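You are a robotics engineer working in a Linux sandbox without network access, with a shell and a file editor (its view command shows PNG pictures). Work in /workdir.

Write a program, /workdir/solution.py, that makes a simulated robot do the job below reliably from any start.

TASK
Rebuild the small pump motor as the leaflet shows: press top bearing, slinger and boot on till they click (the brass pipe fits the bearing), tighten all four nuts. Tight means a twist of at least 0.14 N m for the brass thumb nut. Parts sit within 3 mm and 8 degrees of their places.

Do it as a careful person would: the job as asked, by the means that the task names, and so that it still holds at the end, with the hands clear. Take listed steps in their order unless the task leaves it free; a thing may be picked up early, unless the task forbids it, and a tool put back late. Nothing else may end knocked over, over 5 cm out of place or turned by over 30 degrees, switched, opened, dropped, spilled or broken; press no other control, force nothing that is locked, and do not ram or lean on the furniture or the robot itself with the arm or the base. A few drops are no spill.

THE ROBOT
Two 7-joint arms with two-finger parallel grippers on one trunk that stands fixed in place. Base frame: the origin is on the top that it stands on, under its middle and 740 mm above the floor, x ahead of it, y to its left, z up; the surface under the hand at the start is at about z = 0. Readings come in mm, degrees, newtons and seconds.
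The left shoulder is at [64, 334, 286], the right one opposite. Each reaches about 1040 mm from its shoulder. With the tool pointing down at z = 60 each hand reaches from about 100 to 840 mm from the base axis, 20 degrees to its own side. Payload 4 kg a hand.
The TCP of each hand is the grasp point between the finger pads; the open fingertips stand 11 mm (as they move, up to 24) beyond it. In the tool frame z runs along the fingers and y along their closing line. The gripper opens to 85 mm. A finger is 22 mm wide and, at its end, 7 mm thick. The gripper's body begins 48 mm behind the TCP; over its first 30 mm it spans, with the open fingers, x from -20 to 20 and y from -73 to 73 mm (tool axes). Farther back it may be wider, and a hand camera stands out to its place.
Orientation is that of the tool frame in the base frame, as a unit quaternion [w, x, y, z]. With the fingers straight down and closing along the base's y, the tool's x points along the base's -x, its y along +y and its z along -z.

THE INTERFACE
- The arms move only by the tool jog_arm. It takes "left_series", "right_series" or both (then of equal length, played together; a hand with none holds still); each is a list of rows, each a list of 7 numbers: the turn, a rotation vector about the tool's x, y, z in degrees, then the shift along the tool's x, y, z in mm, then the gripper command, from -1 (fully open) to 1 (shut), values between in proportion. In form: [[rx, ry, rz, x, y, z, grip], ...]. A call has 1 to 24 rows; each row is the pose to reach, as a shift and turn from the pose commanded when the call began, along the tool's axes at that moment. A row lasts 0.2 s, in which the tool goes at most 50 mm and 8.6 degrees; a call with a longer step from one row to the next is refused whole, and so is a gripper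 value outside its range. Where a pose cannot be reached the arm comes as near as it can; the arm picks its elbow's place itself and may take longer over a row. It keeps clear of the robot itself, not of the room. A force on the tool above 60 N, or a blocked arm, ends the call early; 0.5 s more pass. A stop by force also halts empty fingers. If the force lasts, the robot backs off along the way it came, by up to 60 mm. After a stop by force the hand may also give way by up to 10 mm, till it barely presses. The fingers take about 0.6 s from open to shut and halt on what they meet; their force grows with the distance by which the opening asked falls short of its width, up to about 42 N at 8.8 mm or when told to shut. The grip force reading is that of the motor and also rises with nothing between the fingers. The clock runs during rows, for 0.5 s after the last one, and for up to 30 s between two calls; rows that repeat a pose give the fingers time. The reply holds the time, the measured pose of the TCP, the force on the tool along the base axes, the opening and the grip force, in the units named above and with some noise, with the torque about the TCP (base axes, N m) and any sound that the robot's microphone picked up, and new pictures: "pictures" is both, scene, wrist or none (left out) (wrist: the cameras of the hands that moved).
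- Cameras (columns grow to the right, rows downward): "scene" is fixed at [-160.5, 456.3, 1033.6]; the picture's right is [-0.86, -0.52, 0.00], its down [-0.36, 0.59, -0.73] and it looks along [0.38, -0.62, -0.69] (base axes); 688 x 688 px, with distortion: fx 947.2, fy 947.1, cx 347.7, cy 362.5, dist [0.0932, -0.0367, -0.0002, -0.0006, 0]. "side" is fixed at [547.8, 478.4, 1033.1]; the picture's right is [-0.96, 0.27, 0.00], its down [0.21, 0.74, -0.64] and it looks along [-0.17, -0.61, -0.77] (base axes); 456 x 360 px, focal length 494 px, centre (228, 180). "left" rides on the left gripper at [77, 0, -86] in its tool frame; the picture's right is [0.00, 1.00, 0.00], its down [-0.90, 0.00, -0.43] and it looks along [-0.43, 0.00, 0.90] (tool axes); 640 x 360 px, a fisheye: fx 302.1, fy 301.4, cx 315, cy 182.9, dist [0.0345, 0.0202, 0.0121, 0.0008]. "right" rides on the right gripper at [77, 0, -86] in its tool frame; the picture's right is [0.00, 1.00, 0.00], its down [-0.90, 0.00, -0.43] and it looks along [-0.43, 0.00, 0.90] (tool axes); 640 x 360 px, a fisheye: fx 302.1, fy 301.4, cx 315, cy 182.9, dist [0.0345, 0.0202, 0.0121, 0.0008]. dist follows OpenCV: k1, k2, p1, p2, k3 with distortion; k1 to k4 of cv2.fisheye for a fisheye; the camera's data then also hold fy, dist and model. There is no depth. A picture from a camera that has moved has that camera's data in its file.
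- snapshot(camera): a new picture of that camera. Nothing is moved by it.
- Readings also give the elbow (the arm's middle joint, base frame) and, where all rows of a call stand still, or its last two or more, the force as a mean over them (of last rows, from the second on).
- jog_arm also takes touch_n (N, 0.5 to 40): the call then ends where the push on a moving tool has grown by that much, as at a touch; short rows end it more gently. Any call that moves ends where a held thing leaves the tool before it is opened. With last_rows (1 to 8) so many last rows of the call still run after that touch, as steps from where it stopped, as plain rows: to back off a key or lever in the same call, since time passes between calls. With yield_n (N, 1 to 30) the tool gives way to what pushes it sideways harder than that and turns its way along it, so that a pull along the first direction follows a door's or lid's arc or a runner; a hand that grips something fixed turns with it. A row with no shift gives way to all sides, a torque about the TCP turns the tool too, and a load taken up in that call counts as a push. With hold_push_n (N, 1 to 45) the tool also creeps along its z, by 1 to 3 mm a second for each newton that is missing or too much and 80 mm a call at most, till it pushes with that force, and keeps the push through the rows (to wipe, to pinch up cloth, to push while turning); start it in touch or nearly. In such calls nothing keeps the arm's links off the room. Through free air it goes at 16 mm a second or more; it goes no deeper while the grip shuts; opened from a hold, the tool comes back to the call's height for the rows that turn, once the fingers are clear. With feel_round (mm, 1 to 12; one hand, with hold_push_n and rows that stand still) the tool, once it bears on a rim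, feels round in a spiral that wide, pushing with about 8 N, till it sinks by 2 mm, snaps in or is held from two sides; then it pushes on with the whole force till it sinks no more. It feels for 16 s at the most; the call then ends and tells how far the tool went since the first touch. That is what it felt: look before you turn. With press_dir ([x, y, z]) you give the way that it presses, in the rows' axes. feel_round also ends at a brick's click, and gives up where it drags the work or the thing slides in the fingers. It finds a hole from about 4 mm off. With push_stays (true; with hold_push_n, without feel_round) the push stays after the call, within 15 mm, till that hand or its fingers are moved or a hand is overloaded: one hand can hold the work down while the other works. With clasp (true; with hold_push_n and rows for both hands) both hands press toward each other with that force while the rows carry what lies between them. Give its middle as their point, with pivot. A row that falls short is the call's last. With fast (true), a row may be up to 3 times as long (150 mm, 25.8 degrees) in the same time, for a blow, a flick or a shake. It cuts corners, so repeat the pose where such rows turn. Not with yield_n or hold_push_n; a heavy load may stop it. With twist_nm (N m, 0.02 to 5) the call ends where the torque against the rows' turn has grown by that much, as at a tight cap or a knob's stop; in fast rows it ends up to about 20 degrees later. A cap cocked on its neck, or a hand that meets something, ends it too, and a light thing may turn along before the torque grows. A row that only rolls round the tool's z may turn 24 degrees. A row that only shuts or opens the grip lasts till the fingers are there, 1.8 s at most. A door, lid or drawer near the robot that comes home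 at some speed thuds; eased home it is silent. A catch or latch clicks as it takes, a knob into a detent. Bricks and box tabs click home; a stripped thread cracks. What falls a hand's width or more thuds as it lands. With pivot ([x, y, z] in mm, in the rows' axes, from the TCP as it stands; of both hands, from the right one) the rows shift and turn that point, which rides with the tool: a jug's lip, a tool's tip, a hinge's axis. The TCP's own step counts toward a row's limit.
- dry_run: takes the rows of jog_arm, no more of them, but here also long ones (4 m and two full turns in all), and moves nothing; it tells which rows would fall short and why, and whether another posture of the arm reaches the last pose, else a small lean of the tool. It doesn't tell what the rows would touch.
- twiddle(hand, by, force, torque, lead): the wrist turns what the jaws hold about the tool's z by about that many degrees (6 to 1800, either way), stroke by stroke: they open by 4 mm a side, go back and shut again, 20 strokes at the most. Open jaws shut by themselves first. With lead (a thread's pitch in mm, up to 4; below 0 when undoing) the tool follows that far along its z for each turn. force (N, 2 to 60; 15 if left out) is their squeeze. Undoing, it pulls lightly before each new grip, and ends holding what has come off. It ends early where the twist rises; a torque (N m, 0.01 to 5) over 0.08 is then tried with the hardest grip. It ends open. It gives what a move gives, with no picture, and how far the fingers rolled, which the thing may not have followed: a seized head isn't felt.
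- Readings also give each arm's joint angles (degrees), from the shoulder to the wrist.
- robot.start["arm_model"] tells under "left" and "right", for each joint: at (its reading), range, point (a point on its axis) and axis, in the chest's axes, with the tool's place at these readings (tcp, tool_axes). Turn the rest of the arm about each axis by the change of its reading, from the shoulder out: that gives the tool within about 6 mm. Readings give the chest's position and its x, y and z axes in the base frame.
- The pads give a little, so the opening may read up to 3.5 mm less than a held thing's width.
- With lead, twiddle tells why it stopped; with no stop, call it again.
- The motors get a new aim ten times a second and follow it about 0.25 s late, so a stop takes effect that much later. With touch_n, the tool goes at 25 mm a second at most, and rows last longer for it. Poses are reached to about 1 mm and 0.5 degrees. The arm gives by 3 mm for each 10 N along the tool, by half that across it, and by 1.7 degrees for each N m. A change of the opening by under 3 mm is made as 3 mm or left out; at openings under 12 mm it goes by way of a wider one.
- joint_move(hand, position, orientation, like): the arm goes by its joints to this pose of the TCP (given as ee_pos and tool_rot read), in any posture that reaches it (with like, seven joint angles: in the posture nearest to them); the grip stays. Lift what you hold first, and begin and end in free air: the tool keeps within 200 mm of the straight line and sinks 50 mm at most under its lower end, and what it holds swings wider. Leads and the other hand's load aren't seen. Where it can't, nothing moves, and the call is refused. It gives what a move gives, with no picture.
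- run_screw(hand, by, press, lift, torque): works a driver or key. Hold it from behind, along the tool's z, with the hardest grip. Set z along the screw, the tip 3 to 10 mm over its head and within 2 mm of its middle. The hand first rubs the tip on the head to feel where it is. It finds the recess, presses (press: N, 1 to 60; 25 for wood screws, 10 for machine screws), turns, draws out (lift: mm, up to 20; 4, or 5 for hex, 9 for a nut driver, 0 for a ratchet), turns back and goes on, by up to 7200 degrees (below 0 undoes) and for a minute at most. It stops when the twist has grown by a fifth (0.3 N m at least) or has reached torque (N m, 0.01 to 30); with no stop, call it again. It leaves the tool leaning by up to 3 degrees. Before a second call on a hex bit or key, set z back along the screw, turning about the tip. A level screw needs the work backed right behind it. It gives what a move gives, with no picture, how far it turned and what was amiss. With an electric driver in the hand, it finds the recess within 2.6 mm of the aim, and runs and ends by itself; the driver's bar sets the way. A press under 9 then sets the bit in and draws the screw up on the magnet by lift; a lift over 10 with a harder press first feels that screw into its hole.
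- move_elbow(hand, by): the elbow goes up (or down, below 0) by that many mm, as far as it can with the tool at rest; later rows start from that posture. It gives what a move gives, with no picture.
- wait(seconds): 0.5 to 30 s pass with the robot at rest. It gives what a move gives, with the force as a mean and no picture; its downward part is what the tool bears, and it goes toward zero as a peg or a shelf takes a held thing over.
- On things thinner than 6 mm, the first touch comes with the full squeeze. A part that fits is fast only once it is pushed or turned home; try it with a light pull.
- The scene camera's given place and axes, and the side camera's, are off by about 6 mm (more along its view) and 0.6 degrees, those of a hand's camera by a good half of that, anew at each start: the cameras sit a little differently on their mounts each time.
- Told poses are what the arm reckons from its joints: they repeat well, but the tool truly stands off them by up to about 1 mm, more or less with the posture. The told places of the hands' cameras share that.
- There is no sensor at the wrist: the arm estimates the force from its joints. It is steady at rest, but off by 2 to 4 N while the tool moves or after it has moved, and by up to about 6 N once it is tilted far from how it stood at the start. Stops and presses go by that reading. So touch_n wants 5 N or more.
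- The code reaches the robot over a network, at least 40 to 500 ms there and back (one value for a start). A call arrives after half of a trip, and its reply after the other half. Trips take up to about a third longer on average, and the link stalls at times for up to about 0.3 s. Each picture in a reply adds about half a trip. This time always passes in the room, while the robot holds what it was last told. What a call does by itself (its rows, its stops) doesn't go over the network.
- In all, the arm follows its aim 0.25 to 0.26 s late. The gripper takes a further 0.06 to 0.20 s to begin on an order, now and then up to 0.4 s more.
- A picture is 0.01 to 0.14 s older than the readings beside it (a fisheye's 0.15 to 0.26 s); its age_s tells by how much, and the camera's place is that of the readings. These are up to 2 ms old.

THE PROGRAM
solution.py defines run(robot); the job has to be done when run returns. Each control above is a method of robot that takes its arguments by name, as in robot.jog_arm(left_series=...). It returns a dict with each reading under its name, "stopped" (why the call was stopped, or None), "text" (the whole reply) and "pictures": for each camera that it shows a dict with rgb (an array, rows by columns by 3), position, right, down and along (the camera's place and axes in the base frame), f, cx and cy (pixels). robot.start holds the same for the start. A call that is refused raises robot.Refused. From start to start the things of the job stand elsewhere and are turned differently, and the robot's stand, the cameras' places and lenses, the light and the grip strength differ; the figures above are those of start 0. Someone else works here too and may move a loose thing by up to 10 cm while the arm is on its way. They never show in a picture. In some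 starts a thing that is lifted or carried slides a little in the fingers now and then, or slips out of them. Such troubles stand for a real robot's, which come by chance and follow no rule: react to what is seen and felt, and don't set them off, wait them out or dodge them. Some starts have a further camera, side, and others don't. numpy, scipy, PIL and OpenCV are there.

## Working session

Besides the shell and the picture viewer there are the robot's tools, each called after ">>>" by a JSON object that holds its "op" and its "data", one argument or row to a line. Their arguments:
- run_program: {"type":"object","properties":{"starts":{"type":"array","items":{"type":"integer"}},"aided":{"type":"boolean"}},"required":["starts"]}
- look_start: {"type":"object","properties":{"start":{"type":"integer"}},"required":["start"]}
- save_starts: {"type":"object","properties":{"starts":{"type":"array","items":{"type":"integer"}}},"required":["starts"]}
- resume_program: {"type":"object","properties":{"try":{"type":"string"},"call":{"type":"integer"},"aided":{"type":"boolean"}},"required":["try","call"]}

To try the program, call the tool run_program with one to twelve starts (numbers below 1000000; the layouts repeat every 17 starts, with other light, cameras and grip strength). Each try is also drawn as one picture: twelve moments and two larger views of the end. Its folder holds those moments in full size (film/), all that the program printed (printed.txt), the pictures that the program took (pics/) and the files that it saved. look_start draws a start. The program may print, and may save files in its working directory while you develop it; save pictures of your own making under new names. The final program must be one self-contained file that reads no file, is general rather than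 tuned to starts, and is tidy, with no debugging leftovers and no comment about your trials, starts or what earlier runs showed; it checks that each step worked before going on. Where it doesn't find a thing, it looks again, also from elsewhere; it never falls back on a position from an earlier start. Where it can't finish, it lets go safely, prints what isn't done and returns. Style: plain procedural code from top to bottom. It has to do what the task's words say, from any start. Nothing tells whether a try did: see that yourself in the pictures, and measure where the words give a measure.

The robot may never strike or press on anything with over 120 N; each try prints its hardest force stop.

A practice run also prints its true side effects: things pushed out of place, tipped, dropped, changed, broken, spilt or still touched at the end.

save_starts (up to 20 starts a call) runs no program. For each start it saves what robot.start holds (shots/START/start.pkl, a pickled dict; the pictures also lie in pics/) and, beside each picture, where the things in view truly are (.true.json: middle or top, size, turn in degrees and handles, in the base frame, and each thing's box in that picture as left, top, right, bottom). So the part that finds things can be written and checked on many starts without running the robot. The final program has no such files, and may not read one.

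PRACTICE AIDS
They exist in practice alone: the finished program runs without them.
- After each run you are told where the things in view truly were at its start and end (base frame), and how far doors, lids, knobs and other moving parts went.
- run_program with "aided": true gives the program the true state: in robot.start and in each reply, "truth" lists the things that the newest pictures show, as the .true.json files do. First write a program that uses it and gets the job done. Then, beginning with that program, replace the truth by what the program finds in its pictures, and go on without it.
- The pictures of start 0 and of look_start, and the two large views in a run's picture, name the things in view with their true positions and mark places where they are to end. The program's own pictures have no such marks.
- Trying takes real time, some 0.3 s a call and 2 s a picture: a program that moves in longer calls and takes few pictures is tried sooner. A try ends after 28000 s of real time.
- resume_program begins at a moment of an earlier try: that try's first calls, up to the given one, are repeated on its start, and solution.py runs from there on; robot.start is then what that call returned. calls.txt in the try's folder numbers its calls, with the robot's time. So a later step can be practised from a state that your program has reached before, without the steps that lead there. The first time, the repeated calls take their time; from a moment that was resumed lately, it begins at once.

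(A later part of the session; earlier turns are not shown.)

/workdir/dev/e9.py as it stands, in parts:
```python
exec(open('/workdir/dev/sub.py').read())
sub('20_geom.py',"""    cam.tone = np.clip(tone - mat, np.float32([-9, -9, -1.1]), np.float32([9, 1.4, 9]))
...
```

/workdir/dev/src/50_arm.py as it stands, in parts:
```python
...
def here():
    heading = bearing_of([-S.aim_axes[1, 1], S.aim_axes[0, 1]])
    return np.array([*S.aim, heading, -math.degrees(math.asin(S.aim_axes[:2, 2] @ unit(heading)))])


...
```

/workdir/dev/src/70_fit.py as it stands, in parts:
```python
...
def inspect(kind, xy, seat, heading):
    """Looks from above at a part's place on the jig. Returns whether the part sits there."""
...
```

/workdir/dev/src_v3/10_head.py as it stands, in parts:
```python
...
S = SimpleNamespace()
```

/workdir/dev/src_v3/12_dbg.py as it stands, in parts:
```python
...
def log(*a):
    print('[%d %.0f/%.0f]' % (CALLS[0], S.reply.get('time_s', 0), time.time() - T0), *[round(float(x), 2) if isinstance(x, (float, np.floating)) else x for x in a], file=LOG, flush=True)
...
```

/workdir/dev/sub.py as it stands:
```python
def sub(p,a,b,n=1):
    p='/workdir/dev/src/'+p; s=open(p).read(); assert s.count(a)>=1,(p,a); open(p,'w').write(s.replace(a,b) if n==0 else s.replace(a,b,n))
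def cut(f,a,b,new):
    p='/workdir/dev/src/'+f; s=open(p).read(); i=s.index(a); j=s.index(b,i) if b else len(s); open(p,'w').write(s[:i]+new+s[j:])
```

```bash
cd /workdir && cat dev/src/70_fit.py dev/src/90_main.py; cat dev/build.py
```

```text
# ---------------------------------------------------------------- fitting parts

def lower_onto(xy, entry, seat, heading):
    """Lowers the held part over a point of the jig, from its entry height until its foot is at its seat."""
    def at(z):
        return holding_at(on_jig(*xy, z), heading)

    travel(at(entry + 20))
    for count in range(3):
        gauge(look(at(entry + 20), step=15))
        move(at(entry + 6))
        sink(at(seat - 2))
        if count and depth() > seat + 2.5:
            jog(here(), hold=3, hold_push_n=8, feel_round=3)
            sink(np.r_[here()[:2], at(seat - 2)[2:]])
        log('foot', (held_foot() - on_jig(*xy)).round(1).tolist(), 'seat', seat)
        if depth() < seat + 2.5:
            return
        move(raised(here(), entry + 6 - depth()), step=10)
    raise Trouble('the %s does not go down to its seat' % S.held.kind)


def inspect(kind, xy, seat, heading):
    """Looks from above at a part's place on the jig. Returns whether the part sits there."""
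    pose = np.array([*on_jig(*xy, max(seat + height_of(kind) + 60, 135 + 60 * ('rotor' in S.fitted))), heading, 0])
    if np.linalg.norm(pose[:2] - here()[:2]) < 6:
        move(raised(here(), pose[2] - here()[2]), step=25)
    else:
        travel(pose)
    cam, heights, scores = look(pose, width=max(S.width, 45)), np.arange(-8, 26, 2), []
    if kind == 'spring':
        return edge_score(cam, circle(*on_jig(0, 0, 23), 11.8), disc_grid(1, 0.5)).max() > 0.25
    inner, outer, _, top, colour = SHAPES[kind][kind == 'fan']
    for z in seat + heights:
        origin = on_jig(*xy, z)
        edges = part_outline(kind, cam.eye - origin)
        edges = in_view(cam, placed(edges[edges[:, 2] > height_of(kind) - (5 if kind == 'fan' else 25)], origin, np.eye(3)))
        scores.append(edge_score(cam, edges, disc_grid(1.5, 0.5)).max())
    score = np.array(scores)[abs(heights) <= 2].max()
    face = in_view(cam, circle(*on_jig(*xy, seat + top), (inner + outer) / 2))[:, :3]
    like = shifted(cam, likeness(cam, colour), face, disc_grid(1.5, 0.5)).mean(1).max()
    log('inspect', kind, round(score, 2), round(max(scores), 2), heights[np.argmax(scores)], like)
    if kind in ('rotor', 'fan', 'sleeve', 'bearing', 'bell') and seat + height_of(kind) > 100:
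        find_tip(cam)
    return score * like > (0.23 if kind == 'spacer' else 0.15) and score > 0.85 * max(scores)


def find_tip(cam):
    """Measures where the tip of the shaft is; it leans a little until the end bell is on."""
    origin, shifts = on_jig(0, 0, SHAFT_TOP - height_of('rotor')), disc_grid(5, 0.5)
    edges = part_outline('rotor', cam.eye - origin)
    edges = edges[edges[:, 2] > 112]
    scores = edge_score(cam, placed(edges, origin, np.eye(3)), shifts)
    x, share = fit_edges(lambda x: [(cam, placed(edges, origin + x, np.eye(3)))], shifts[scores.argmax()], [2, 2, 0.3])
    log('tip', x.round(2).tolist(), share, scores.max())
    if share > 0.3:
        S.tip = x[:2] @ spin(S.jig_yaw)[:2, :2]


def shift_by(shift):
    """Shifts the pose that the hand is told to hold, whatever it bears on."""
    count = min(20, math.ceil(np.linalg.norm(shift)))
    grip_order = float(np.clip(1 - S.width / 42.5, -1, 1))
    rows = [[0, 0, 0, *(shift @ S.aim_axes * min(1, (i + 1) / count)).tolist(), grip_order] for i in range(count + 2)]
    return call('jog_arm', right_series=rows, pictures='none')


def push_home():
    """Pushes down, harder step by step, until a click is heard. The hand leans in to make up for the arm's give."""
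    start, clicked, count = here(), False, 0
    step = 3.5 * np.r_[-0.16 * unit(bearing_of(start[:2] - S.base) + 10), -1]
    while not clicked and count < 10 and S.reply['right_ft_force'][2] < 36:
        clicked, count = 'snap' in str(shift_by(step).get('heard')), count + 1
    shift_by(-count * step)
    return clicked


def press_top(xy, top, heading):
    """Presses with the shut fingertips on what stands at a point of the jig. Returns whether it clicked."""
    pose = np.array([*on_jig(*xy, top + fingertip(0)), heading, 0])
    if np.linalg.norm(pose[:2] - here()[:2]) > 6 or abs(wrap(heading - here()[3])) > 20:
        travel(raised(pose, 25))
    move(raised(pose, 25))
    move(raised(pose, 6), width=0, hold=3)
    jog(raised(pose, -6), step=1, touch_n=5)
    log('touch', tool()[0][2] - fingertip(0) - S.bench, 'expected', top)
    clicked = abs(here()[2] - pose[2]) < 4 and push_home()
    move(raised(here(), 35), step=10)
    return clicked


def hand_pose_over(rotor):
    """A pose from which a bearing can be slid onto the rotor where it stands on the bench, or None."""
    room = free_room([rotor])
    for heading in sorted(range(-150, 151, 15), key=abs):
        low = raised(grasp_pose(resting('bearing', rotor.xy), heading, 0), 85)
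        if hand_gap(room, low[:3], tool_axes(heading, 0), 30) > 12 and reachable(low, raised(low, 100)):
            return low
    return None


def is_tight(rotor):
    """Tries the held bearing lightly on the rotor's shaft: a press fit stops at its seat, a plain one slides past."""
    pose = hand_pose_over(rotor)
    if pose is None:
        raise Trouble('there is no room over the rotor')

    def at(z):
        return holding_at(np.array([*rotor.xy, S.bench + z]), pose[3])

    travel(at(185))
    cam = look(at(185))
    gauge(cam)
    blank_out(cam, load_points(cam.tcp, cam.tool))
    if not pinpoint(cam, rotor):
        raise Trouble('the rotor is no longer where it was')
    move(at(170))
    move(at(142), step=15)
    sink(at(88))
    reached = depth()
    log('dry fit', reached)
    move(at(150), step=8)
    if reached > 99:
        raise Trouble('the bearing does not go onto the shaft')
    return reached > 91.5


def fetch_plain_bearing():
    """The two bearings look alike, but only one is a press fit on the shaft. This takes the other."""
    if not any(p.tight for p in S.loose):
        rotor = standing('rotor')
        if hand_pose_over(rotor) is None:
            take(rotor)
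            rotor = set_aside()
        fetch('bearing')
        S.held.part.tight = is_tight(rotor)
        if not S.held.part.tight:
            return
        set_aside()
    fetch('bearing')


def screw(degrees):
    """Turns the nut between the fingers by that much, or until it is tight. Returns how far, and whether it is."""
    rolled, tight, S.held = 0, False, None
    for _ in range(8):
        if tight or rolled > degrees - 20:
            break
        reply = call('twiddle', hand='right', by=min(degrees - rolled, 1800), lead=PITCH, torque=0.2)
        rolled, tight = rolled + reply['fingers rolled'], 'torque asked' in str(reply['stopped'])
    S.width = opening()
    return rolled, tight


def stud_heading(stud):
    return wrap(bearing_of(stud) + 90, 180)


# ---------------------------------------------------------------- the steps of the leaflet

def has_dropped_in(kind, xy, seats, heading):
    """Whether a part that is missing from the bench has come down in its place."""
    return kind in missing() and any(inspect(kind, xy, seat, heading) for seat in seats)


def fit(kind, xy, entry, release, seat, heading=0):
    """Fits a part at a point of the jig (the shaft's tip if None): lowers it, lets go, and checks where it sits."""
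    xy = S.tip if xy is None else xy
    if not has_dropped_in(kind, xy, {seat, release}, heading):
        if kind == 'bearing' and kind not in S.fitted:
            fetch_plain_bearing()
        else:
            fetch(kind)
        turn = {'stator': wrap(180 + S.jig_yaw - held_yaw(0)), 'bell': wrap(S.jig_yaw - held_yaw(0), 90)}.get(kind, heading)
        lower_onto(xy, entry, release, turn)
        if kind == 'nut':
            screw(1500)
        else:
            if kind == 'slinger' and push_home():
                S.clicked.append(kind)
            let_go()
        if not inspect(kind, xy, seat, here()[3]):
            raise Trouble('the %s does not sit in its place' % kind)
    S.fitted.append(kind)


def clear_the_jig():
    """Moves those parts away from the jig that the hand could not take, or would brush, as the motor grows."""
    room = free_room(S.loose, finished=True)
    for part in list(S.loose):
        distance = np.linalg.norm(part.xy - S.jig[:2])
        if part.kind not in ('spring', 'stator', 'pipe') and distance < 170 and any(part is p for p in S.loose):
            if part.kind == 'rotor' and distance < 125 or not can_take(part, room):
                take(part)
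                set_aside()


def set_pipe_on():
    """Stands the pipe on the top bearing, and notes how it was held."""
    if not (S.pipe and has_dropped_in('pipe', S.tip, [126], 0)):
        take(standing('pipe'))
        heading = next((h for h in sorted(range(-150, 151, 30), key=abs)
                        if reachable(*(holding_at(on_jig(0, 0, z), h) for z in (125, 180)))), 0)
        S.pipe = SimpleNamespace(held=S.held, pose=holding_at(on_jig(*S.tip, 127), heading))
        lower_onto(S.tip, SHAFT_TOP, 125.7, heading)
        S.pipe.pose = here()
        let_go()
        move(hover_pose(S.pipe.held.part, here()))
        log('pipe seen', inspect('pipe', S.tip, 126, here()[3]))
    S.fitted.append('pipe')


def press_bearing():
    if not press_top(S.tip, 190, 0):
        raise Trouble('the top bearing did not click')


def put_pipe_back():
    """Takes the pipe off the shaft, or from where it has strayed to, and stands it as it stood."""
    if 'pipe' in S.fitted or has_dropped_in('pipe', S.tip, [125], 0):
        held, pose = S.pipe.held, raised(S.pipe.pose, -1.2)
        travel(hover_pose(held.part, pose), held.width + 13)
        move(backed(pose, 22), hold=2)
        move(pose, step=4, touch_n=9)
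        close_on(held.part)
        S.held, S.fitted = held, [kind for kind in S.fitted if kind != 'pipe']
        move(raised(here(), 50), step=10)
    else:
        pipe = standing('pipe')
        if np.linalg.norm(pipe.xy - S.home) < 20:
            return
        take(pipe)
    room, same = free_room(), -held_yaw(0)
    for turn, shift in itertools.product(sorted(range(-170, 181, 10), key=abs), sorted(disc_grid(20, 10), key=np.linalg.norm)):
        pose = landing(S.home + shift[:2], same + turn, held_lean())[0]
        axes = tool_axes(*pose[3:])
        if min(hand_gap(room, pose[:3], axes, 32), gap(room, load_points(pose[:3], axes))) > 0 and reachable(pose, raised(pose, 30)):
            return put_down(S.home + shift[:2], same + turn, held_lean())
    raise Trouble('there is no room to put the pipe back')


def tighten_nuts():
    """Tightens the nuts crosswise, round after round, until none of them turns any more."""
    firm = 0
    for stud in [STUDS[i] for i in (0, 2, 1, 3)] * 4:
        pose = raised(grasp_pose(resting('nut', on_jig(*stud)[:2]), stud_heading(stud), 0), 120.5)
        travel(raised(pose, 45), 2 * GRIPS['nut'][0] + 11)
        move(raised(pose, 14))
        move(pose, step=4, touch_n=9)
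        rolled, tight = screw(3000)
        if not (inspect('nut', stud, 120, here()[3]) and tight):
            raise Trouble('a nut does not tighten')
        firm = firm + 1 if rolled < 25 else 1
        if firm == 4:
            return
    raise Trouble('the nuts keep turning')


def press_slinger():
    """Presses the slinger once more where it has not clicked yet."""
    if 'slinger' not in S.clicked:
        slinger = resting('slinger', S.jig[:2])
        pose = raised(grasp_pose(slinger, 0, 0), 131.5)
        travel(raised(pose, 45), 28)
        move(pose, step=4, touch_n=9)
        close_on(slinger)
        clicked = push_home()
        grip(28)
        move(raised(here(), 50), step=15)
        if not clicked:
            raise Trouble('the slinger did not click')


def press_boot():
    if not press_top(CUP, 83.5, 90):
        raise Trouble('the boot did not click')


# Each step: what it does, its function and that function's arguments.
STEPS = [
    ('clear the room round the jig', clear_the_jig),
    ('fit the wave spring', fit, 'spring', (0, 0), 27, 26, 14),
    ('fit the bottom bearing', fit, 'bearing', (0, 0), 27, 24.5, 22),
    ('fit the stator', fit, 'stator', (0, 0), STUD_TOP, 22, 22),
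    ('fit the rotor', fit, 'rotor', (0, 0), 106, 22, 22),
    ('fit the fan', fit, 'fan', None, SHAFT_TOP, 76, 76),
    ('fit the sleeve', fit, 'sleeve', None, SHAFT_TOP, 103.5, 103.5),
    ('fit the top bearing', fit, 'bearing', None, SHAFT_TOP, 117, 116.7),
    ('set the pipe on the top bearing', set_pipe_on),
    ('press the top bearing on', press_bearing),
    ('put the pipe back', put_pipe_back),
    ('fit the end bell', fit, 'bell', (0, 0), SHAFT_TOP, 98, 98),
    *[('fit spacer %d' % (i + 1), fit, 'spacer', stud, STUD_TOP, 110, 110, stud_heading(stud)) for i, stud in enumerate(STUDS)],
    *[('run on nut %d' % (i + 1), fit, 'nut', stud, STUD_TOP, 124.8, 121.5, stud_heading(stud)) for i, stud in enumerate(STUDS)],
    ('tighten the nuts', tighten_nuts),
    ('fit the slinger', fit, 'slinger', None, SHAFT_TOP, 131.5, 130.5),
    ('press the slinger on', press_slinger),
    ('fit the capacitor', fit, 'capacitor', CUP, 32, 12, 12, 90),
    ('fit the boot', fit, 'boot', CUP, 76, 62.7, 62.7, 90),
    ('press the boot on', press_boot),
]


def get_clear():
    """Lifts the hand straight out of whatever it was at, and puts down what it holds."""
    if not S.held:
        grip(min(85, opening() + 8))
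    low = min(load_points(*tool())[:, 2].min(), here()[2] - 25) - S.bench
    over_jig = np.linalg.norm(here()[:2] - S.jig[:2]) < 110
    rise = (SHAFT_TOP + 15 if over_jig else 70) - low
    if rise > 0 and jog(raised(here(), rise), step=5, touch_n=15) and S.held:
        let_go()
        jog(raised(here(), rise), step=5, touch_n=15)
    if S.held:
        set_aside()


def attempt(step, *arguments):
    """Does a step. After a trouble it gets clear, looks the bench over anew and tries again."""
    S.refused, S.beyond = [], []
    for count in range(8):
        try:
            if count:
                get_clear()
                survey([])
            return step(*arguments)
        except (Trouble, ArithmeticError, LookupError, ValueError, cv2.error) as trouble:
            print('Trouble: %s.' % trouble)
            log('TROUBLE', trouble, '' if isinstance(trouble, Trouble) else 'BUG ' + traceback.format_exc())
    raise Trouble('eight tries failed')


def run(robot):
    vars(S).update(robot=robot, reply=robot.start, mount=np.zeros(6), heights=None, bare=None, wall=-999, held=None,
                   pipe=None, home=None, width=85, centres=[], loose=[], let_down=[], refused=[], beyond=[], trail=[],
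                   fitted=[], clicked=[], tip=np.zeros(2))
    S.aim, S.aim_axes = tool()
    read_arm(robot.start)
    steps = list(STEPS)
    try:
        if not restore(steps):  #DBG
         survey(find_jig())
        while steps:
            checkpoint(len(STEPS) - len(steps), steps[0][0])  #DBG
            attempt(*steps[0][1:])
            steps.pop(0)
    except Trouble as trouble:
        print('Stopped: %s. Not done: %s.' % (trouble, '; '.join(step[0] for step in steps)))
    try:
        if S.heights is not None:
            get_clear()
            view_from([*(S.jig[:2] + [0, -60]), 300, 0, 0])
    except Trouble as trouble:
        print('The hand could not be drawn clear: %s.' % trouble)
    if not steps:
        print('The motor is rebuilt.')
#!/usr/bin/env python3
# build.py [final] | [resume RUNFOLDER STEP]
import sys,glob,re,base64,zlib,ast
final='final' in sys.argv
src=''.join(open(f).read() for f in sorted(glob.glob('/workdir/dev/src/*.py')) if not(final and 'dbg' in f))
if final:
    src=''.join(l for l in src.splitlines(True) if not l.rstrip().endswith('#DBG') and not l.strip().startswith('log('))
else:
    state='None'
    if 'resume' in sys.argv:
        d,step=sys.argv[2:4]
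        state=repr(base64.b64encode(zlib.compress(open(f'{d}/state_{step}.pkl','rb').read())).decode())
        n=re.findall(r'=== step %s after call (\d+)'%step,open(d+'/log.txt').read())[-1]
        print('resume',d,'call',n); src+=f'\nFIRST={step!r}\nCALLS[0]={n}\n'
    last=[a[5:] for a in sys.argv if a.startswith('last=')]
    src+=f'\nSTATE={state}\nLAST={last[0] if last else 99}\n'
if not final: src+='''
_run = run
def run(robot):
    try: _run(robot)
    except Done: pass
'''
if final: src=src.replace('\n         survey(find_jig())','\n        survey(find_jig())')
ast.parse(src); open('/workdir/solution.py','w').write(src); print(len(src.splitlines()),'lines')
```

```bash
cd /workdir && export OMP_NUM_THREADS=1 && python3 - <<'E'
exec(open('dev/sub.py').read())
s=open('dev/src/70_fit.py').read()
s=s.replace("        log('pipe seen', inspect('pipe', S.tip, 126, here()[3]))\n","")
open('dev/src/70_fit.py','w').write(s)
E
cp -r dev/src dev/src_v4; python3 dev/build.py; cat dev/ev.sh dev/lg.sh dev/tr.sh
```

```text
1914 lines
#!/bin/bash
# ev.sh RUN : the events of a run
for f in /workdir/runs/$1*/log.txt; do echo "== $f"; grep -E "INJECT|LANDED|TROUBLE|GIVEN|study|search|REFUSED|\] found|set aside|\] take|Error" $f | sed -E 's/np.float64//g; s/^\[([0-9]+) [0-9/]+\] +/\1 /; s/ +/ /g; s/(found [0-9]+ of [0-9]+).*/\1/' | awk -v n=${2:-0} '/INJECT|TROUBLE/{p=1} p' | cut -c1-${3:-170}; done
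#!/bin/bash
# lg.sh RUN [from-step] : short log, only contact calls
f=$(ls -d /workdir/runs/$1*|head -1)/log.txt
sed -n "/=== step ${2:-}/,\$p" $f | grep -v -E "picture|travel \[|joint  \[|jog_a  \[[^A-Z]*F \[[^]]*\] *$|   fit " | sed -E 's/^\[([0-9]+) [0-9/]+\] +/\1 /; s/ +/ /g' | cut -c1-220
#!/bin/bash
# tr.sh RUN [before] [after] [max]: log round troubles
f=$(ls -d /workdir/runs/$1|head -1)/log.txt
echo "--- $1"; grep -v -E "   fit |picture" $f | grep -m${4:-9} -B${2:-6} -A${3:-0} TROUBLE | sed -E 's/^\[([0-9]+) [0-9/]+\] +/\1 /; s/ +/ /g' | cut -c1-200
```

>>> {"op": "run_program", "data": {
  "starts": [234,205,206,207]
}}

```text
start 234: the program ran to its end; ended at 1625 s after 469 calls; force stops 0; side effects: none; picture: runs/030_start234/film.png
truly, at the start (base frame, mm): wave spring middle [157.0, 271.0, 4.0], turned -55.0 degrees; small ball bearing middle [109.0, 104.0, 5.0], turned 134.0 degrees; small stator middle [-2.0, -183.0, 40.0], turned 28.0 degrees; small rotor middle [277.0, -163.0, 69.0], turned -125.0 degrees; cooling fan middle [232.0, -243.0, 14.0], turned -86.0 degrees; brass shaft sleeve middle [88.0, 37.0, 6.0], turned 37.0 degrees; small end bell middle [304.0, -353.0, 16.0], turned -133.0 degrees; stud spacer middle [28.0, 88.0, 5.0], turned -81.0 degrees; stud spacer middle [189.0, -151.0, 5.0], turned 32.0 degrees; stud spacer middle [356.0, -56.0, 5.0], turned 175.0 degrees; stud spacer middle [462.0, -190.0, 5.0], turned 173.0 degrees; small capacitor middle [237.0, -18.0, 32.0], turned -154.0 degrees; small ball bearing middle [170.0, 116.0, 5.0], turned -108.0 degrees; brass thumb nut middle [407.0, -12.0, 7.0], turned 16.0 degrees; brass thumb nut middle [304.0, 205.0, 7.0], turned -160.0 degrees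; brass thumb nut middle [90.0, -66.0, 7.0], turned -8.0 degrees
truly, at the end (base frame, mm): wave spring middle [330.0, 68.0, 18.0], turned -84.0 degrees; small ball bearing middle [330.0, 68.0, 26.0], turned 133.0 degrees; small stator middle [329.0, 68.0, 62.0], turned -91.0 degrees; small rotor middle [330.0, 68.0, 91.0], turned -125.0 degrees; cooling fan middle [88.0, 176.0, 30.0], turned 109.0 degrees; brass shaft sleeve middle [88.0, 37.0, 6.0], turned 37.0 degrees; small end bell middle [304.0, -353.0, 16.0], turned -133.0 degrees; stud spacer middle [28.0, 88.0, 5.0], turned -81.0 degrees; stud spacer middle [189.0, -151.0, 5.0], turned 32.0 degrees; stud spacer middle [356.0, -56.0, 5.0], turned 175.0 degrees; stud spacer middle [462.0, -190.0, 5.0], turned 173.0 degrees; small capacitor middle [237.0, -18.0, 32.0], turned -154.0 degrees; small ball bearing middle [195.0, 179.0, 5.0], turned -22.0 degrees; brass thumb nut middle [406.0, -13.0, 7.0], turned 16.0 degrees; brass thumb nut middle [304.0, 205.0, 7.0], turned -160.0 degrees; brass thumb nut middle [90.0, -66.0, 7.0], turned -8.0 degrees
Trouble: the bearing is no longer where it was.
Trouble: the fan slipped out of the fingers.
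Trouble: the fan did not stay where it was put.
Trouble: the fan is no longer where it was.
Trouble: the fan is no longer where it was.
Trouble: the fan is no longer where it was.
Trouble: the fan is no longer where it was.
Trouble: the fan is no longer where it was.
Trouble: the fan is no longer where it was.
Stopped: eight tries failed. Not done: fit the fan; fit the sleeve; fit the top bearing; set the pipe on the top bearing; press the top bearing on; put the pipe back; fit the end bell; fit spacer 1; fit spacer 2; fit spacer 3; fit spacer 4; run on nut 1; run on nut 2; run on nut 3; run on nut 4; tighten the nuts; fit the slinger; press the slinger on; fit the capacitor; fit the boot; press the boot on.

start 205: the program ran to its end; ended at 1826 s after 458 calls; force stops 0; side effects: none; picture: runs/030_start205/film.png
truly, at the start (base frame, mm): wave spring middle [135.0, -91.0, 4.0], turned 160.0 degrees; small ball bearing middle [411.0, -421.0, 5.0], turned 126.0 degrees; small stator middle [152.0, -477.0, 40.0], turned -63.0 degrees; small rotor middle [481.0, -613.0, 69.0], turned 39.0 degrees; cooling fan middle [279.0, -600.0, 14.0], turned 16.0 degrees; brass shaft sleeve middle [220.0, -671.0, 6.0], turned 140.0 degrees; small end bell middle [388.0, -664.0, 16.0], turned -4.0 degrees; stud spacer middle [282.0, -270.0, 5.0], turned -69.0 degrees; stud spacer middle [284.0, -170.0, 5.0], turned -156.0 degrees; stud spacer middle [232.0, -160.0, 5.0], turned -48.0 degrees; stud spacer middle [320.0, -150.0, 5.0], turned -34.0 degrees; small capacitor middle [245.0, -217.0, 32.0], turned -12.0 degrees; small ball bearing middle [457.0, -137.0, 5.0], turned 60.0 degrees; brass thumb nut middle [303.0, -496.0, 7.0], turned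 -25.0 degrees; brass thumb nut middle [480.0, -354.0, 7.0], turned 105.0 degrees; brass thumb nut middle [196.0, -276.0, 7.0], turned -170.0 degrees
truly, at the end (base frame, mm): wave spring middle [380.0, -232.0, 18.0], turned 135.0 degrees; small ball bearing middle [411.0, -421.0, 5.0], turned 126.0 degrees; small stator middle [152.0, -477.0, 40.0], turned -63.0 degrees; small rotor middle [444.0, -688.0, 18.0], turned -28.0 degrees; cooling fan middle [279.0, -600.0, 14.0], turned 16.0 degrees; brass shaft sleeve middle [220.0, -671.0, 6.0], turned 140.0 degrees; small end bell middle [469.0, -62.0, 16.0], turned 66.0 degrees; stud spacer middle [282.0, -270.0, 5.0], turned -69.0 degrees; stud spacer middle [284.0, -170.0, 5.0], turned -156.0 degrees; stud spacer middle [232.0, -160.0, 5.0], turned -48.0 degrees; stud spacer middle [320.0, -150.0, 5.0], turned -34.0 degrees; small capacitor middle [245.0, -217.0, 32.0], turned -12.0 degrees; small ball bearing middle [451.0, -252.0, 15.0], turned -85.0 degrees; brass thumb nut middle [303.0, -496.0, 7.0], turned -25.0 degrees; brass thumb nut middle [480.0, -354.0, 7.0], turned 105.0 degrees; brass thumb nut middle [196.0, -276.0, 7.0], turned -170.0 degrees
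Trouble: the bearing slipped out of the fingers.
Trouble: the rotor is no longer where it was.
Trouble: the rotor is no longer where it was.
Trouble: the rotor was not found.
Trouble: the rotor was not found.
Trouble: the rotor was not found.
Trouble: the rotor was not found.
Trouble: the rotor was not found.
Stopped: eight tries failed. Not done: fit the bottom bearing; fit the stator; fit the rotor; fit the fan; fit the sleeve; fit the top bearing; set the pipe on the top bearing; press the top bearing on; put the pipe back; fit the end bell; fit spacer 1; fit spacer 2; fit spacer 3; fit spacer 4; run on nut 1; run on nut 2; run on nut 3; run on nut 4; tighten the nuts; fit the slinger; press the slinger on; fit the capacitor; fit the boot; press the boot on.

start 206: the program ran to its end; ended at 1909 s after 657 calls; force stops 0; side effects: none; picture: runs/030_start206/film.png
truly, at the start (base frame, mm): wave spring middle [463.0, -234.0, 4.0], turned 42.0 degrees; small ball bearing middle [156.0, -299.0, 5.0], turned -17.0 degrees; small stator middle [119.0, -441.0, 40.0], turned -18.0 degrees; small rotor middle [179.0, -591.0, 69.0], turned 50.0 degrees; cooling fan middle [240.0, -471.0, 14.0], turned -170.0 degrees; brass shaft sleeve middle [96.0, -642.0, 6.0], turned -33.0 degrees; small end bell middle [288.0, -608.0, 16.0], turned 95.0 degrees; stud spacer middle [422.0, -460.0, 5.0], turned 67.0 degrees; stud spacer middle [462.0, -144.0, 5.0], turned -162.0 degrees; stud spacer middle [273.0, -300.0, 5.0], turned -89.0 degrees; stud spacer middle [246.0, -369.0, 5.0], turned 42.0 degrees; small capacitor middle [247.0, -75.0, 32.0], turned -137.0 degrees; small ball bearing middle [178.0, -189.0, 5.0], turned 27.0 degrees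; brass thumb nut middle [380.0, -421.0, 7.0], turned -145.0 degrees; brass thumb nut middle [487.0, -362.0, 7.0], turned 85.0 degrees; brass thumb nut middle [502.0, -314.0, 7.0], turned -25.0 degrees
truly, at the end (base frame, mm): wave spring middle [380.0, -232.0, 18.0], turned 44.0 degrees; small ball bearing middle [380.0, -232.0, 26.0], turned -124.0 degrees; small stator middle [379.0, -232.0, 62.0], turned -90.0 degrees; small rotor middle [380.0, -232.0, 91.0], turned 48.0 degrees; cooling fan middle [380.0, -232.0, 90.0], turned -102.0 degrees; brass shaft sleeve middle [380.0, -232.0, 110.0], turned -88.0 degrees; small end bell middle [380.0, -232.0, 114.0], turned 90.0 degrees; stud spacer middle [345.0, -197.0, 115.0], turned -158.0 degrees; stud spacer middle [416.0, -197.0, 115.0], turned 150.0 degrees; stud spacer middle [416.0, -268.0, 115.0], turned -45.0 degrees; stud spacer middle [345.0, -268.0, 115.0], turned -49.0 degrees; small capacitor middle [380.0, -151.0, 44.0], turned -48.0 degrees; small ball bearing middle [380.0, -232.0, 120.0], turned 84.0 degrees; brass thumb nut middle [345.0, -197.0, 126.0], turned 3.0 degrees; brass thumb nut middle [345.0, -267.0, 126.0], turned -27.0 degrees; brass thumb nut middle [415.0, -268.0, 126.0], turned 142.0 degrees
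Trouble: the bearing is no longer where it was.
The motor is rebuilt.

start 207: the program ran to its end; ended at 1717 s after 539 calls; force stops 0; side effects: none; picture: runs/030_start207/film.png
truly, at the start (base frame, mm): wave spring middle [461.0, 68.0, 4.0], turned 108.0 degrees; small ball bearing middle [196.0, 99.0, 5.0], turned -2.0 degrees; small stator middle [201.0, -322.0, 40.0], turned 11.0 degrees; small rotor middle [488.0, -285.0, 69.0], turned 21.0 degrees; cooling fan middle [109.0, -41.0, 14.0], turned -139.0 degrees; brass shaft sleeve middle [493.0, -77.0, 6.0], turned -145.0 degrees; small end bell middle [384.0, -356.0, 16.0], turned 166.0 degrees; stud spacer middle [367.0, -80.0, 5.0], turned 97.0 degrees; stud spacer middle [391.0, -42.0, 5.0], turned -74.0 degrees; stud spacer middle [510.0, -33.0, 5.0], turned 48.0 degrees; stud spacer middle [232.0, -126.0, 5.0], turned -118.0 degrees; small capacitor middle [125.0, 207.0, 32.0], turned 117.0 degrees; small ball bearing middle [123.0, -176.0, 5.0], turned -81.0 degrees; brass thumb nut middle [310.0, -168.0, 7.0], turned -54.0 degrees; brass thumb nut middle [283.0, 117.0, 7.0], turned 39.0 degrees; brass thumb nut middle [474.0, -217.0, 7.0], turned 132.0 degrees
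truly, at the end (base frame, mm): wave spring middle [380.0, 69.0, 18.0], turned 109.0 degrees; small ball bearing middle [380.0, 68.0, 26.0], turned -27.0 degrees; small stator middle [380.0, 68.0, 62.0], turned -89.0 degrees; small rotor middle [380.0, 68.0, 91.0], turned 21.0 degrees; cooling fan middle [380.0, 68.0, 90.0], turned -158.0 degrees; brass shaft sleeve middle [380.0, 68.0, 110.0], turned 170.0 degrees; small end bell middle [380.0, 68.0, 114.0], turned 90.0 degrees; stud spacer middle [415.0, 33.0, 115.0], turned -172.0 degrees; stud spacer middle [416.0, 104.0, 115.0], turned -69.0 degrees; stud spacer middle [345.0, 33.0, 115.0], turned -177.0 degrees; stud spacer middle [344.0, 103.0, 115.0], turned -72.0 degrees; small capacitor middle [380.0, 149.0, 44.0], turned -148.0 degrees; small ball bearing middle [380.0, 68.0, 120.0], turned -121.0 degrees; brass thumb nut middle [345.0, 33.0, 126.0], turned -123.0 degrees; brass thumb nut middle [415.0, 103.0, 126.0], turned -179.0 degrees; brass thumb nut middle [345.0, 103.0, 126.0], turned 97.0 degrees
The motor is rebuilt.
```

```bash
cd /workdir; dev/ev.sh 030_start234 0 260; dev/ev.sh 030_start205 0 260
```

```text
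== /workdir/runs/030_start234/log.txt
56 TROUBLE the bearing is no longer where it was 
71 found 18 of 19
71 search bearing [([180.0, 38.0], 0, (0.44)), ([337.0, -412.0], 51, (0.03)), ([-29.0, -227.0], 90, (0.02)), ([-75.0, -194.0], 46, (0.02)), ([153.0, 117.0], 60, (0.0))]
80 study bearing [180.2 38. ] 3 [([180.7, 38.0], 0, 0, (0.47), (5.69)), ([182.2, 39.5], 90, 66, (0.11), (1.3)), ([182.2, 39.0], 90, 72, (0.11), (1.29))]
80 take bearing [180.7 38. 27.6 315. 0. ] 42
98 set aside bearing [195.6 178.4 28. 37.8 -0. ]
106 take bearing [107.3 104. 27.6 0. 0. ] 42
128 take stator [ 0.1 -183.8 68.9 333. -20. ] 85
134 set aside stator [284.6 -77.6 69.2 -61.1 -19.9]
147 take stator [284.4 -77. 68. 459. 0. ] 85
163 take rotor [ 276.3 -163.3 126.5 0. 0. ] 22
178 take fan [ 234.7 -243.6 47.4 340. 15. ] 29.6
184 set aside fan [ 287.2 -122.3 47.5 -3.6 15. ]
193 take fan [ 284.4 -122. 45.9 351.4 0. ] 29.6
200 TROUBLE the fan slipped out of the fingers 
213 found 16 of 16
213 search fan [([469.0, 125.0], 180, (0.36)), ([491.0, 42.0], 90, (0.05))]
222 study fan [468.5 125.2] 3 [([469.5, 125.2], 180, 0, (0.34), (4.05)), ([469.0, 124.7], 0, 0, (0.13), (1.43)), ([474.2, 130.4], 31, 50, (0.12), (1.15))]
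222 search boot [([460.0, 42.0], 0, (0.43)), ([460.0, 42.0], 0, (0.43)), ([318.0, -397.0], 90, (0.01)), ([318.0, -397.0], 90, (0.01)), ([320.0, -399.0], 90, (0.01))]
229 study boot [459.9 41.9] 2 [([463.5, 41.9], 0, 0, (0.53), (5.31)), ([463.5, 41.4], 180, 0, (0.41), (3.8)), ([463.5, 33.7], 106, 268, (0.3), (2.46))]
229 take fan [464.2 131.6 25.5 310. -50. ] 72.0
236 set aside fan [100.8 181.6 38. 17.9 45. ]
250 study fan [ 89.4 178. ] 2 [([86.9, 174.9], 90, 199, (0.09), (0.98)), ([91.5, 177.5], 30, 5, (0.05), (0.4)), ([91.5, 177.5], 30, 5, (0.05), (0.4))]
250 TROUBLE the fan did not stay where it was put 
263 found 14 of 16
263 search fan [([87.0, 176.0], 90, (0.09))]
267 study fan [ 86.8 176.4] 2 [([86.8, 174.4], 90, 200, (0.09), (1.03)), ([91.9, 177.9], 30, 1, (0.05), (0.38)), ([86.3, 180.0], 120, 170, (0.04), (0.36))]
279 found 15 of 16
279 search fan [([88.0, 175.0], 90, (0.1)), ([-81.0, 357.0], 90, (0.07))]
284 study fan [ 87.8 175.4] 2 [([86.2, 175.5], 90, 201, (0.21), (2.24)), ([84.1, 181.1], 120, 174, (0.09), (0.85)), ([88.8, 186.8], 38, 268, (0.09), (0.73))]
284 take fan [ 83.3 174.4 37.4 381. -45. ] 72.0
284 take fan [ 82.7 174.1 36.7 381. -50. ] 66.0
284 take fan [ 91.3 177.5 40.6 381. 5. ] 72.0
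286 TROUBLE the fan is no longer where it was 
299 found 14 of 16
299 search fan [([87.0, 176.0], 90, (0.08))]
303 study fan [ 87.2 175.5] 2 [([87.2, 174.4], 90, 201, (0.08), (0.91)), ([91.8, 178.1], 30, -1, (0.05), (0.4)), ([93.4, 173.4], 30, 37, (0.05), (0.37))]
315 found 15 of 16
315 search fan [([87.0, 176.0], 90, (0.09)), ([-82.0, 358.0], 90, (0.07))]
320 study fan [ 87.2 175.6] 2 [([86.2, 175.6], 90, 200, (0.21), (2.22)), ([89.8, 176.6], 0, 0, (0.07), (0.7)), ([83.6, 181.8], 140, 169, (0.08), (0.68))]
320 take fan [ 83.2 174.5 37.4 380. -45. ] 72.0
320 take fan [ 82.6 174.3 36.7 380. -50. ] 66.0
320 take fan [ 90.4 177.1 40.6 380. 0. ] 72.0
322 TROUBLE the fan is no longer where it was 
335 found 14 of 16
335 search fan [([87.0, 176.0], 90, (0.09))]
339 study fan [ 87.1 175.6] 2 [([87.1, 174.6], 90, 201, (0.08), (0.93)), ([92.3, 177.2], 30, 31, (0.04), (0.35)), ([93.8, 173.1], 30, 38, (0.04), (0.34))]
351 found 15 of 16
351 search fan [([87.0, 176.0], 90, (0.1)), ([-79.0, 356.0], 90, (0.07))]
356 study fan [ 87.2 175.6] 2 [([86.7, 175.1], 90, 200, (0.2), (2.2)), ([83.6, 181.8], 120, 174, (0.09), (0.84)), ([83.6, 181.8], 120, 174, (0.09), (0.84))]
356 take fan [ 83.7 174. 37.4 380. -45. ] 72.0
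356 take fan [ 83.1 173.8 36.7 380. -50. ] 66.0
356 take fan [ 90.9 176.6 40.6 380. 0. ] 66.0
358 TROUBLE the fan is no longer where it was 
371 found 14 of 16
371 search fan [([87.0, 176.0], 90, (0.09))]
375 study fan [ 86.6 176.1] 2 [([87.1, 174.6], 90, 201, (0.09), (1.0)), ([92.3, 177.7], 30, 0, (0.05), (0.39)), ([92.3, 177.7], 30, 0, (0.05), (0.39))]
387 found 15 of 16
387 search fan [([87.0, 176.0], 90, (0.1)), ([-80.0, 357.0], 90, (0.07))]
392 study fan [ 87.2 175.6] 2 [([86.7, 175.6], 90, 200, (0.19), (2.05)), ([84.6, 181.3], 120, 172, (0.09), (0.83)), ([84.6, 181.3], 120, 172, (0.09), (0.83))]
392 take fan [ 83.7 174.5 37.4 380. -45. ] 72.0
392 take fan [ 83.1 174.3 36.7 380. -50. ] 66.0
392 take fan [ 90.9 177.1 40.6 380. 0. ] 66.0
394 TROUBLE the fan is no longer where it was 
407 found 14 of 16
407 search fan [([87.0, 175.0], 90, (0.09))]
411 study fan [ 87.1 175.1] 2 [([87.1, 174.6], 90, 201, (0.09), (1.0)), ([91.8, 177.7], 30, 0, (0.05), (0.42)), ([93.8, 173.1], 30, 38, (0.05), (0.37))]
423 found 15 of 16
423 search fan [([88.0, 175.0], 90, (0.1)), ([-81.0, 357.0], 90, (0.07))]
428 study fan [ 87.7 175.1] 2 [([86.1, 175.6], 90, 200, (0.21), (2.24)), ([83.1, 181.3], 118, 171, (0.1), (0.88)), ([83.6, 181.2], 119, 172, (0.1), (0.87))]
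428 take fan [ 83.2 174.5 37.4 380. -45. ] 72.0
428 take fan [ 82.6 174.3 36.7 380. -50. ] 66.0
428 take fan [ 90.4 177.1 40.6 380. 0. ] 72.0
430 TROUBLE the fan is no longer where it was 
443 found 15 of 16
443 search fan [([87.0, 175.0], 90, (0.09))]
447 study fan [ 87.1 175.1] 2 [([87.1, 174.6], 90, 201, (0.09), (0.97)), ([95.4, 177.7], 90, 19, (0.05), (0.49)), ([93.3, 173.6], 30, 37, (0.05), (0.38))]
459 found 15 of 16
459 search fan [([88.0, 176.0], 90, (0.1)), ([-75.0, 354.0], 90, (0.07))]
464 study fan [ 87.7 175.6] 2 [([86.2, 175.6], 90, 201, (0.21), (2.23)), ([84.1, 181.3], 120, 174, (0.1), (0.88)), ([89.2, 186.5], 40, 269, (0.09), (0.72))]
464 take fan [ 83.3 174.4 37.4 381. -45. ] 72.0
464 take fan [ 82.7 174.2 36.7 381. -50. ] 66.0
464 take fan [ 91.3 177.5 40.6 381. 5. ] 72.0
466 TROUBLE the fan is no longer where it was 
== /workdir/runs/030_start205/log.txt
66 TROUBLE the bearing slipped out of the fingers 
81 found 17 of 19
81 search bearing [([471.0, -641.0], 90, (0.05)), ([452.0, -252.0], 90, (0.04)), ([100.0, -452.0], 64, (0.02)), ([-28.0, -287.0], 90, (0.01))]
81 search rotor [([451.0, -629.0], 90, (0.12)), ([451.0, -628.0], 90, (0.12)), ([401.0, -226.0], 32, (0.08)), ([-41.0, -251.0], 90, (0.06)), ([82.0, -416.0], 27, (0.03))]
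85 study rotor [ 450.8 -628.5] 2 [([472.1, -628.5], 90, 64, (0.14), (1.95)), ([437.4, -637.4], 30, 92, (0.06), (0.61)), ([437.4, -637.4], 30, 92, (0.06), (0.61))]
99 found 17 of 19
99 search bearing [([438.0, -704.0], 90, (0.05)), ([452.0, -253.0], 90, (0.04)), ([100.0, -445.0], 64, (0.03)), ([-17.0, -263.0], 90, (0.01))]
104 take bell [ 388.4 -662.9 42.6 120. 10. ] 52
111 set aside bell [469.2 -62.6 38.7 198.3 10. ]
121 take rotor [ 461.2 -650.6 29.6 63.8 40. ] 48.6
124 TROUBLE the rotor is no longer where it was 
140 found 17 of 19
140 search bearing [([452.0, -252.0], 90, (0.04)), ([401.0, -713.0], 53, (0.04)), ([452.0, -666.0], 51, (0.03)), ([100.0, -466.0], 67, (0.02))]
140 search rotor [([412.0, -711.0], 90, (0.17)), ([477.0, -631.0], 90, (0.12)), ([392.0, -249.0], 32, (0.1)), ([-42.0, -250.0], 90, (0.06)), ([113.0, -517.0], 90, (0.04))]
144 study rotor [ 411.8 -710.9] 2 [([407.9, -713.9], 90, 156, (0.06), (0.8)), ([437.6, -665.8], 60, 212, (0.07), (0.72)), ([437.6, -665.8], 61, 212, (0.07), (0.71))]
148 study rotor [ 476.6 -631. ] 2 [([471.6, -627.0], 90, 71, (0.13), (1.74)), ([437.9, -646.9], 57, 150, (0.07), (0.77)), ([437.9, -646.8], 57, 149, (0.07), (0.75))]
162 found 17 of 19
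162 search bearing [([439.0, -695.0], 90, (0.05)), ([452.0, -252.0], 90, (0.04)), ([101.0, -445.0], 65, (0.03)), ([-16.0, -263.0], 90, (0.01))]
167 take rotor [ 463.8 -649.4 28.7 70.6 45. ] 48.6
170 TROUBLE the rotor is no longer where it was 
186 found 17 of 19
186 search bearing [([452.0, -252.0], 90, (0.04)), ([455.0, -681.0], 90, (0.03)), ([100.0, -466.0], 67, (0.02)), ([-24.0, -292.0], 90, (0.01))]
186 search rotor [([412.0, -711.0], 90, (0.17)), ([477.0, -630.0], 90, (0.12)), ([393.0, -251.0], 30, (0.1)), ([426.0, -203.0], 90, (0.05)), ([114.0, -518.0], 90, (0.04))]
190 study rotor [ 411.8 -710.9] 2 [([407.9, -713.9], 90, 154, (0.06), (0.83)), ([438.1, -665.3], 62, 216, (0.06), (0.66)), ([430.2, -678.7], 62, 216, (0.06), (0.63))]
194 study rotor [ 476.6 -630.5] 2 [([472.1, -627.0], 90, 70, (0.13), (1.65)), ([438.4, -646.8], 57, 149, (0.07), (0.72)), ([440.9, -646.8], 55, 132, (0.06), (0.68))]
200 study rotor [ 393.4 -250.8] 3 [([422.2, -247.8], 52, 345, (0.06), (0.79)), ([346.8, -229.9], 29, 169, (0.06), (0.75)), ([345.3, -230.9], 30, 174, (0.05), (0.71))]
214 found 17 of 19
214 search bearing [([453.0, -253.0], 90, (0.08)), ([101.0, -445.0], 65, (0.03)), ([453.0, -665.0], 60, (0.02)), ([-15.0, -263.0], 90, (0.01))]
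222 study bearing [ 452.5 -252.6] 3 [([452.1, -251.6], 90, 4, (0.11), (1.26)), ([452.1, -252.1], 90, 184, (0.1), (1.22)), ([452.0, -252.1], 90, 184, (0.1), (1.22))]
222 search rotor [([412.0, -710.0], 90, (0.17)), ([437.0, -646.0], 58, (0.1)), ([411.0, -280.0], 90, (0.05)), ([-47.0, -227.0], 90, (0.05)), ([87.0, -432.0], 63, (0.04))]
227 study rotor [ 412.3 -709.9] 2 [([408.4, -714.4], 90, 152, (0.07), (0.89)), ([435.6, -665.3], 57, 210, (0.07), (0.74)), ([436.1, -665.8], 58, 212, (0.07), (0.72))]
231 study rotor [ 437.4 -646.4] 2 [([470.7, -624.1], 90, 78, (0.07), (0.98)), ([439.9, -655.7], 60, 169, (0.07), (0.77)), ([444.9, -644.4], 57, 101, (0.06), (0.64))]
236 TROUBLE the rotor was not found 
252 found 17 of 19
252 search bearing [([452.0, -253.0], 90, (0.04)), ([443.0, -685.0], 90, (0.04)), ([99.0, -461.0], 65, (0.02)), ([-25.0, -290.0], 90, (0.01))]
252 search rotor [([412.0, -710.0], 90, (0.18)), ([393.0, -250.0], 30, (0.1)), ([-42.0, -250.0], 90, (0.06)), ([112.0, -517.0], 90, (0.04))]
256 study rotor [ 412.3 -710.4] 2 [([435.6, -647.0], 59, 152, (0.1), (1.05)), ([456.5, -646.0], 90, 92, (0.07), (0.98)), ([456.5, -646.0], 90, 92, (0.07), (0.98))]
263 study rotor [ 393.4 -250.3] 3 [([361.6, -228.0], 0, 0, (0.07), (1.05)), ([402.3, -209.6], 57, 57, (0.06), (0.8)), ([388.9, -267.2], 56, 268, (0.05), (0.71))]
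277 found 17 of 19
277 search bearing [([453.0, -253.0], 90, (0.08)), ([101.0, -443.0], 64, (0.03)), ([448.0, -660.0], 44, (0.02)), ([-15.0, -264.0], 90, (0.01))]
285 study bearing [ 452.5 -252.6] 3 [([452.1, -252.1], 90, 4, (0.11), (1.26)), ([452.1, -252.1], 90, 184, (0.1), (1.23)), ([452.0, -252.1], 90, 184, (0.1), (1.22))]
285 search rotor [([412.0, -710.0], 90, (0.18)), ([410.0, -280.0], 90, (0.06)), ([-49.0, -225.0], 90, (0.05)), ([87.0, -432.0], 63, (0.04))]
290 study rotor [ 412.3 -710.4] 2 [([407.9, -714.4], 90, 153, (0.06), (0.86)), ([431.2, -679.7], 64, 218, (0.08), (0.84)), ([430.7, -677.2], 59, 212, (0.05), (0.55))]
295 TROUBLE the rotor was not found 
311 found 17 of 19
311 search bearing [([473.0, -645.0], 90, (0.04)), ([452.0, -253.0], 90, (0.03)), ([99.0, -456.0], 64, (0.02)), ([-25.0, -290.0], 90, (0.01))]
311 search rotor [([412.0, -710.0], 90, (0.18)), ([393.0, -255.0], 26, (0.09)), ([423.0, -200.0], 90, (0.05)), ([112.0, -516.0], 90, (0.04))]
315 study rotor [ 412.3 -710.4] 2 [([408.8, -712.9], 90, 150, (0.06), (0.84)), ([436.1, -665.3], 60, 216, (0.06), (0.68)), ([430.7, -678.7], 62, 216, (0.06), (0.66))]
322 study rotor [ 393.4 -254.7] 3 [([358.6, -226.4], 36, 161, (0.1), (1.22)), ([388.4, -267.1], 56, 269, (0.06), (0.75)), ([387.9, -267.1], 56, 268, (0.06), (0.74))]
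336 found 17 of 19
336 search bearing [([452.0, -253.0], 90, (0.04)), ([100.0, -446.0], 64, (0.03)), ([453.0, -665.0], 60, (0.02)), ([-18.0, -263.0], 90, (0.01))]
336 search rotor [([415.0, -705.0], 90, (0.17)), ([410.0, -279.0], 90, (0.06)), ([-49.0, -225.0], 90, (0.05)), ([87.0, -432.0], 63, (0.04))]
340 study rotor [ 414.8 -705.5] 2 [([448.0, -643.5], 63, 134, (0.07), (0.77)), ([459.9, -650.4], 90, 74, (0.06), (0.77)), ([459.9, -650.4], 90, 74, (0.06), (0.77))]
345 TROUBLE the rotor was not found 
361 found 17 of 19
361 search bearing [([473.0, -646.0], 90, (0.04)), ([452.0, -252.0], 90, (0.04)), ([99.0, -462.0], 65, (0.02)), ([-25.0, -290.0], 90, (0.01))]
361 search rotor [([413.0, -710.0], 90, (0.17)), ([394.0, -251.0], 28, (0.09)), ([-41.0, -251.0], 90, (0.06)), ([112.0, -517.0], 90, (0.04))]
365 study rotor [ 412.8 -709.9] 2 [([407.9, -713.9], 90, 152, (0.06), (0.85)), ([439.1, -666.3], 62, 212, (0.07), (0.74)), ([439.1, -666.3], 62, 212, (0.07), (0.74))]
372 study rotor [ 394.4 -251.2] 3 [([362.6, -227.4], 28, 148, (0.08), (1.06)), ([409.3, -213.5], 60, 55, (0.06), (0.72)), ([384.4, -265.6], 62, 260, (0.05), (0.69))]
386 found 17 of 19
386 search bearing [([452.0, -252.0], 90, (0.04)), ([100.0, -447.0], 64, (0.03)), ([473.0, -646.0], 90, (0.02)), ([-15.0, -264.0], 90, (0.01))]
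386 search rotor [([413.0, -709.0], 90, (0.18)), ([411.0, -279.0], 90, (0.06)), ([-48.0, -228.0], 90, (0.05)), ([88.0, -431.0], 63, (0.04))]
390 study rotor [ 412.8 -709.5] 2 [([442.5, -646.1], 56, 130, (0.07), (0.78)), ([458.9, -650.0], 90, 76, (0.05), (0.71)), ([458.9, -650.0], 90, 76, (0.05), (0.71))]
395 TROUBLE the rotor was not found 
411 found 17 of 19
411 search bearing [([453.0, -252.0], 90, (0.04)), ([464.0, -641.0], 90, (0.03)), ([99.0, -455.0], 64, (0.02)), ([-24.0, -292.0], 90, (0.01))]
411 search rotor [([412.0, -711.0], 90, (0.17)), ([393.0, -251.0], 30, (0.1)), ([-42.0, -250.0], 90, (0.06)), ([113.0, -517.0], 90, (0.04))]
415 study rotor [ 411.8 -710.9] 2 [([404.9, -718.9], 90, 156, (0.06), (0.79)), ([436.6, -666.8], 60, 212, (0.07), (0.75)), ([430.7, -678.7], 62, 216, (0.06), (0.68))]
422 study rotor [ 393.4 -251.3] 3 [([394.9, -215.1], 30, 67, (0.07), (0.85)), ([387.9, -267.2], 56, 268, (0.06), (0.72)), ([353.7, -220.1], 90, 281, (0.04), (0.62))]
436 found 17 of 19
436 search bearing [([453.0, -252.0], 90, (0.08)), ([101.0, -445.0], 64, (0.03)), ([452.0, -665.0], 58, (0.02)), ([-36.0, -280.0], 44, (0.01))]
444 study bearing [ 452.5 -252.1] 3 [([452.5, -252.1], 90, 184, (0.1), (1.21)), ([452.1, -251.6], 90, 364, (0.1), (1.14)), ([452.1, -251.6], 90, 4, (0.1), (1.14))]
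444 search rotor [([412.0, -711.0], 90, (0.17)), ([4.0, -273.0], 126, (0.05)), ([411.0, -280.0], 90, (0.05)), ([88.0, -431.0], 63, (0.04))]
449 study rotor [ 411.8 -710.9] 2 [([404.4, -718.9], 90, 156, (0.06), (0.85)), ([437.6, -665.8], 61, 212, (0.07), (0.71)), ([430.7, -678.2], 62, 216, (0.06), (0.67))]
454 TROUBLE the rotor was not found 
```

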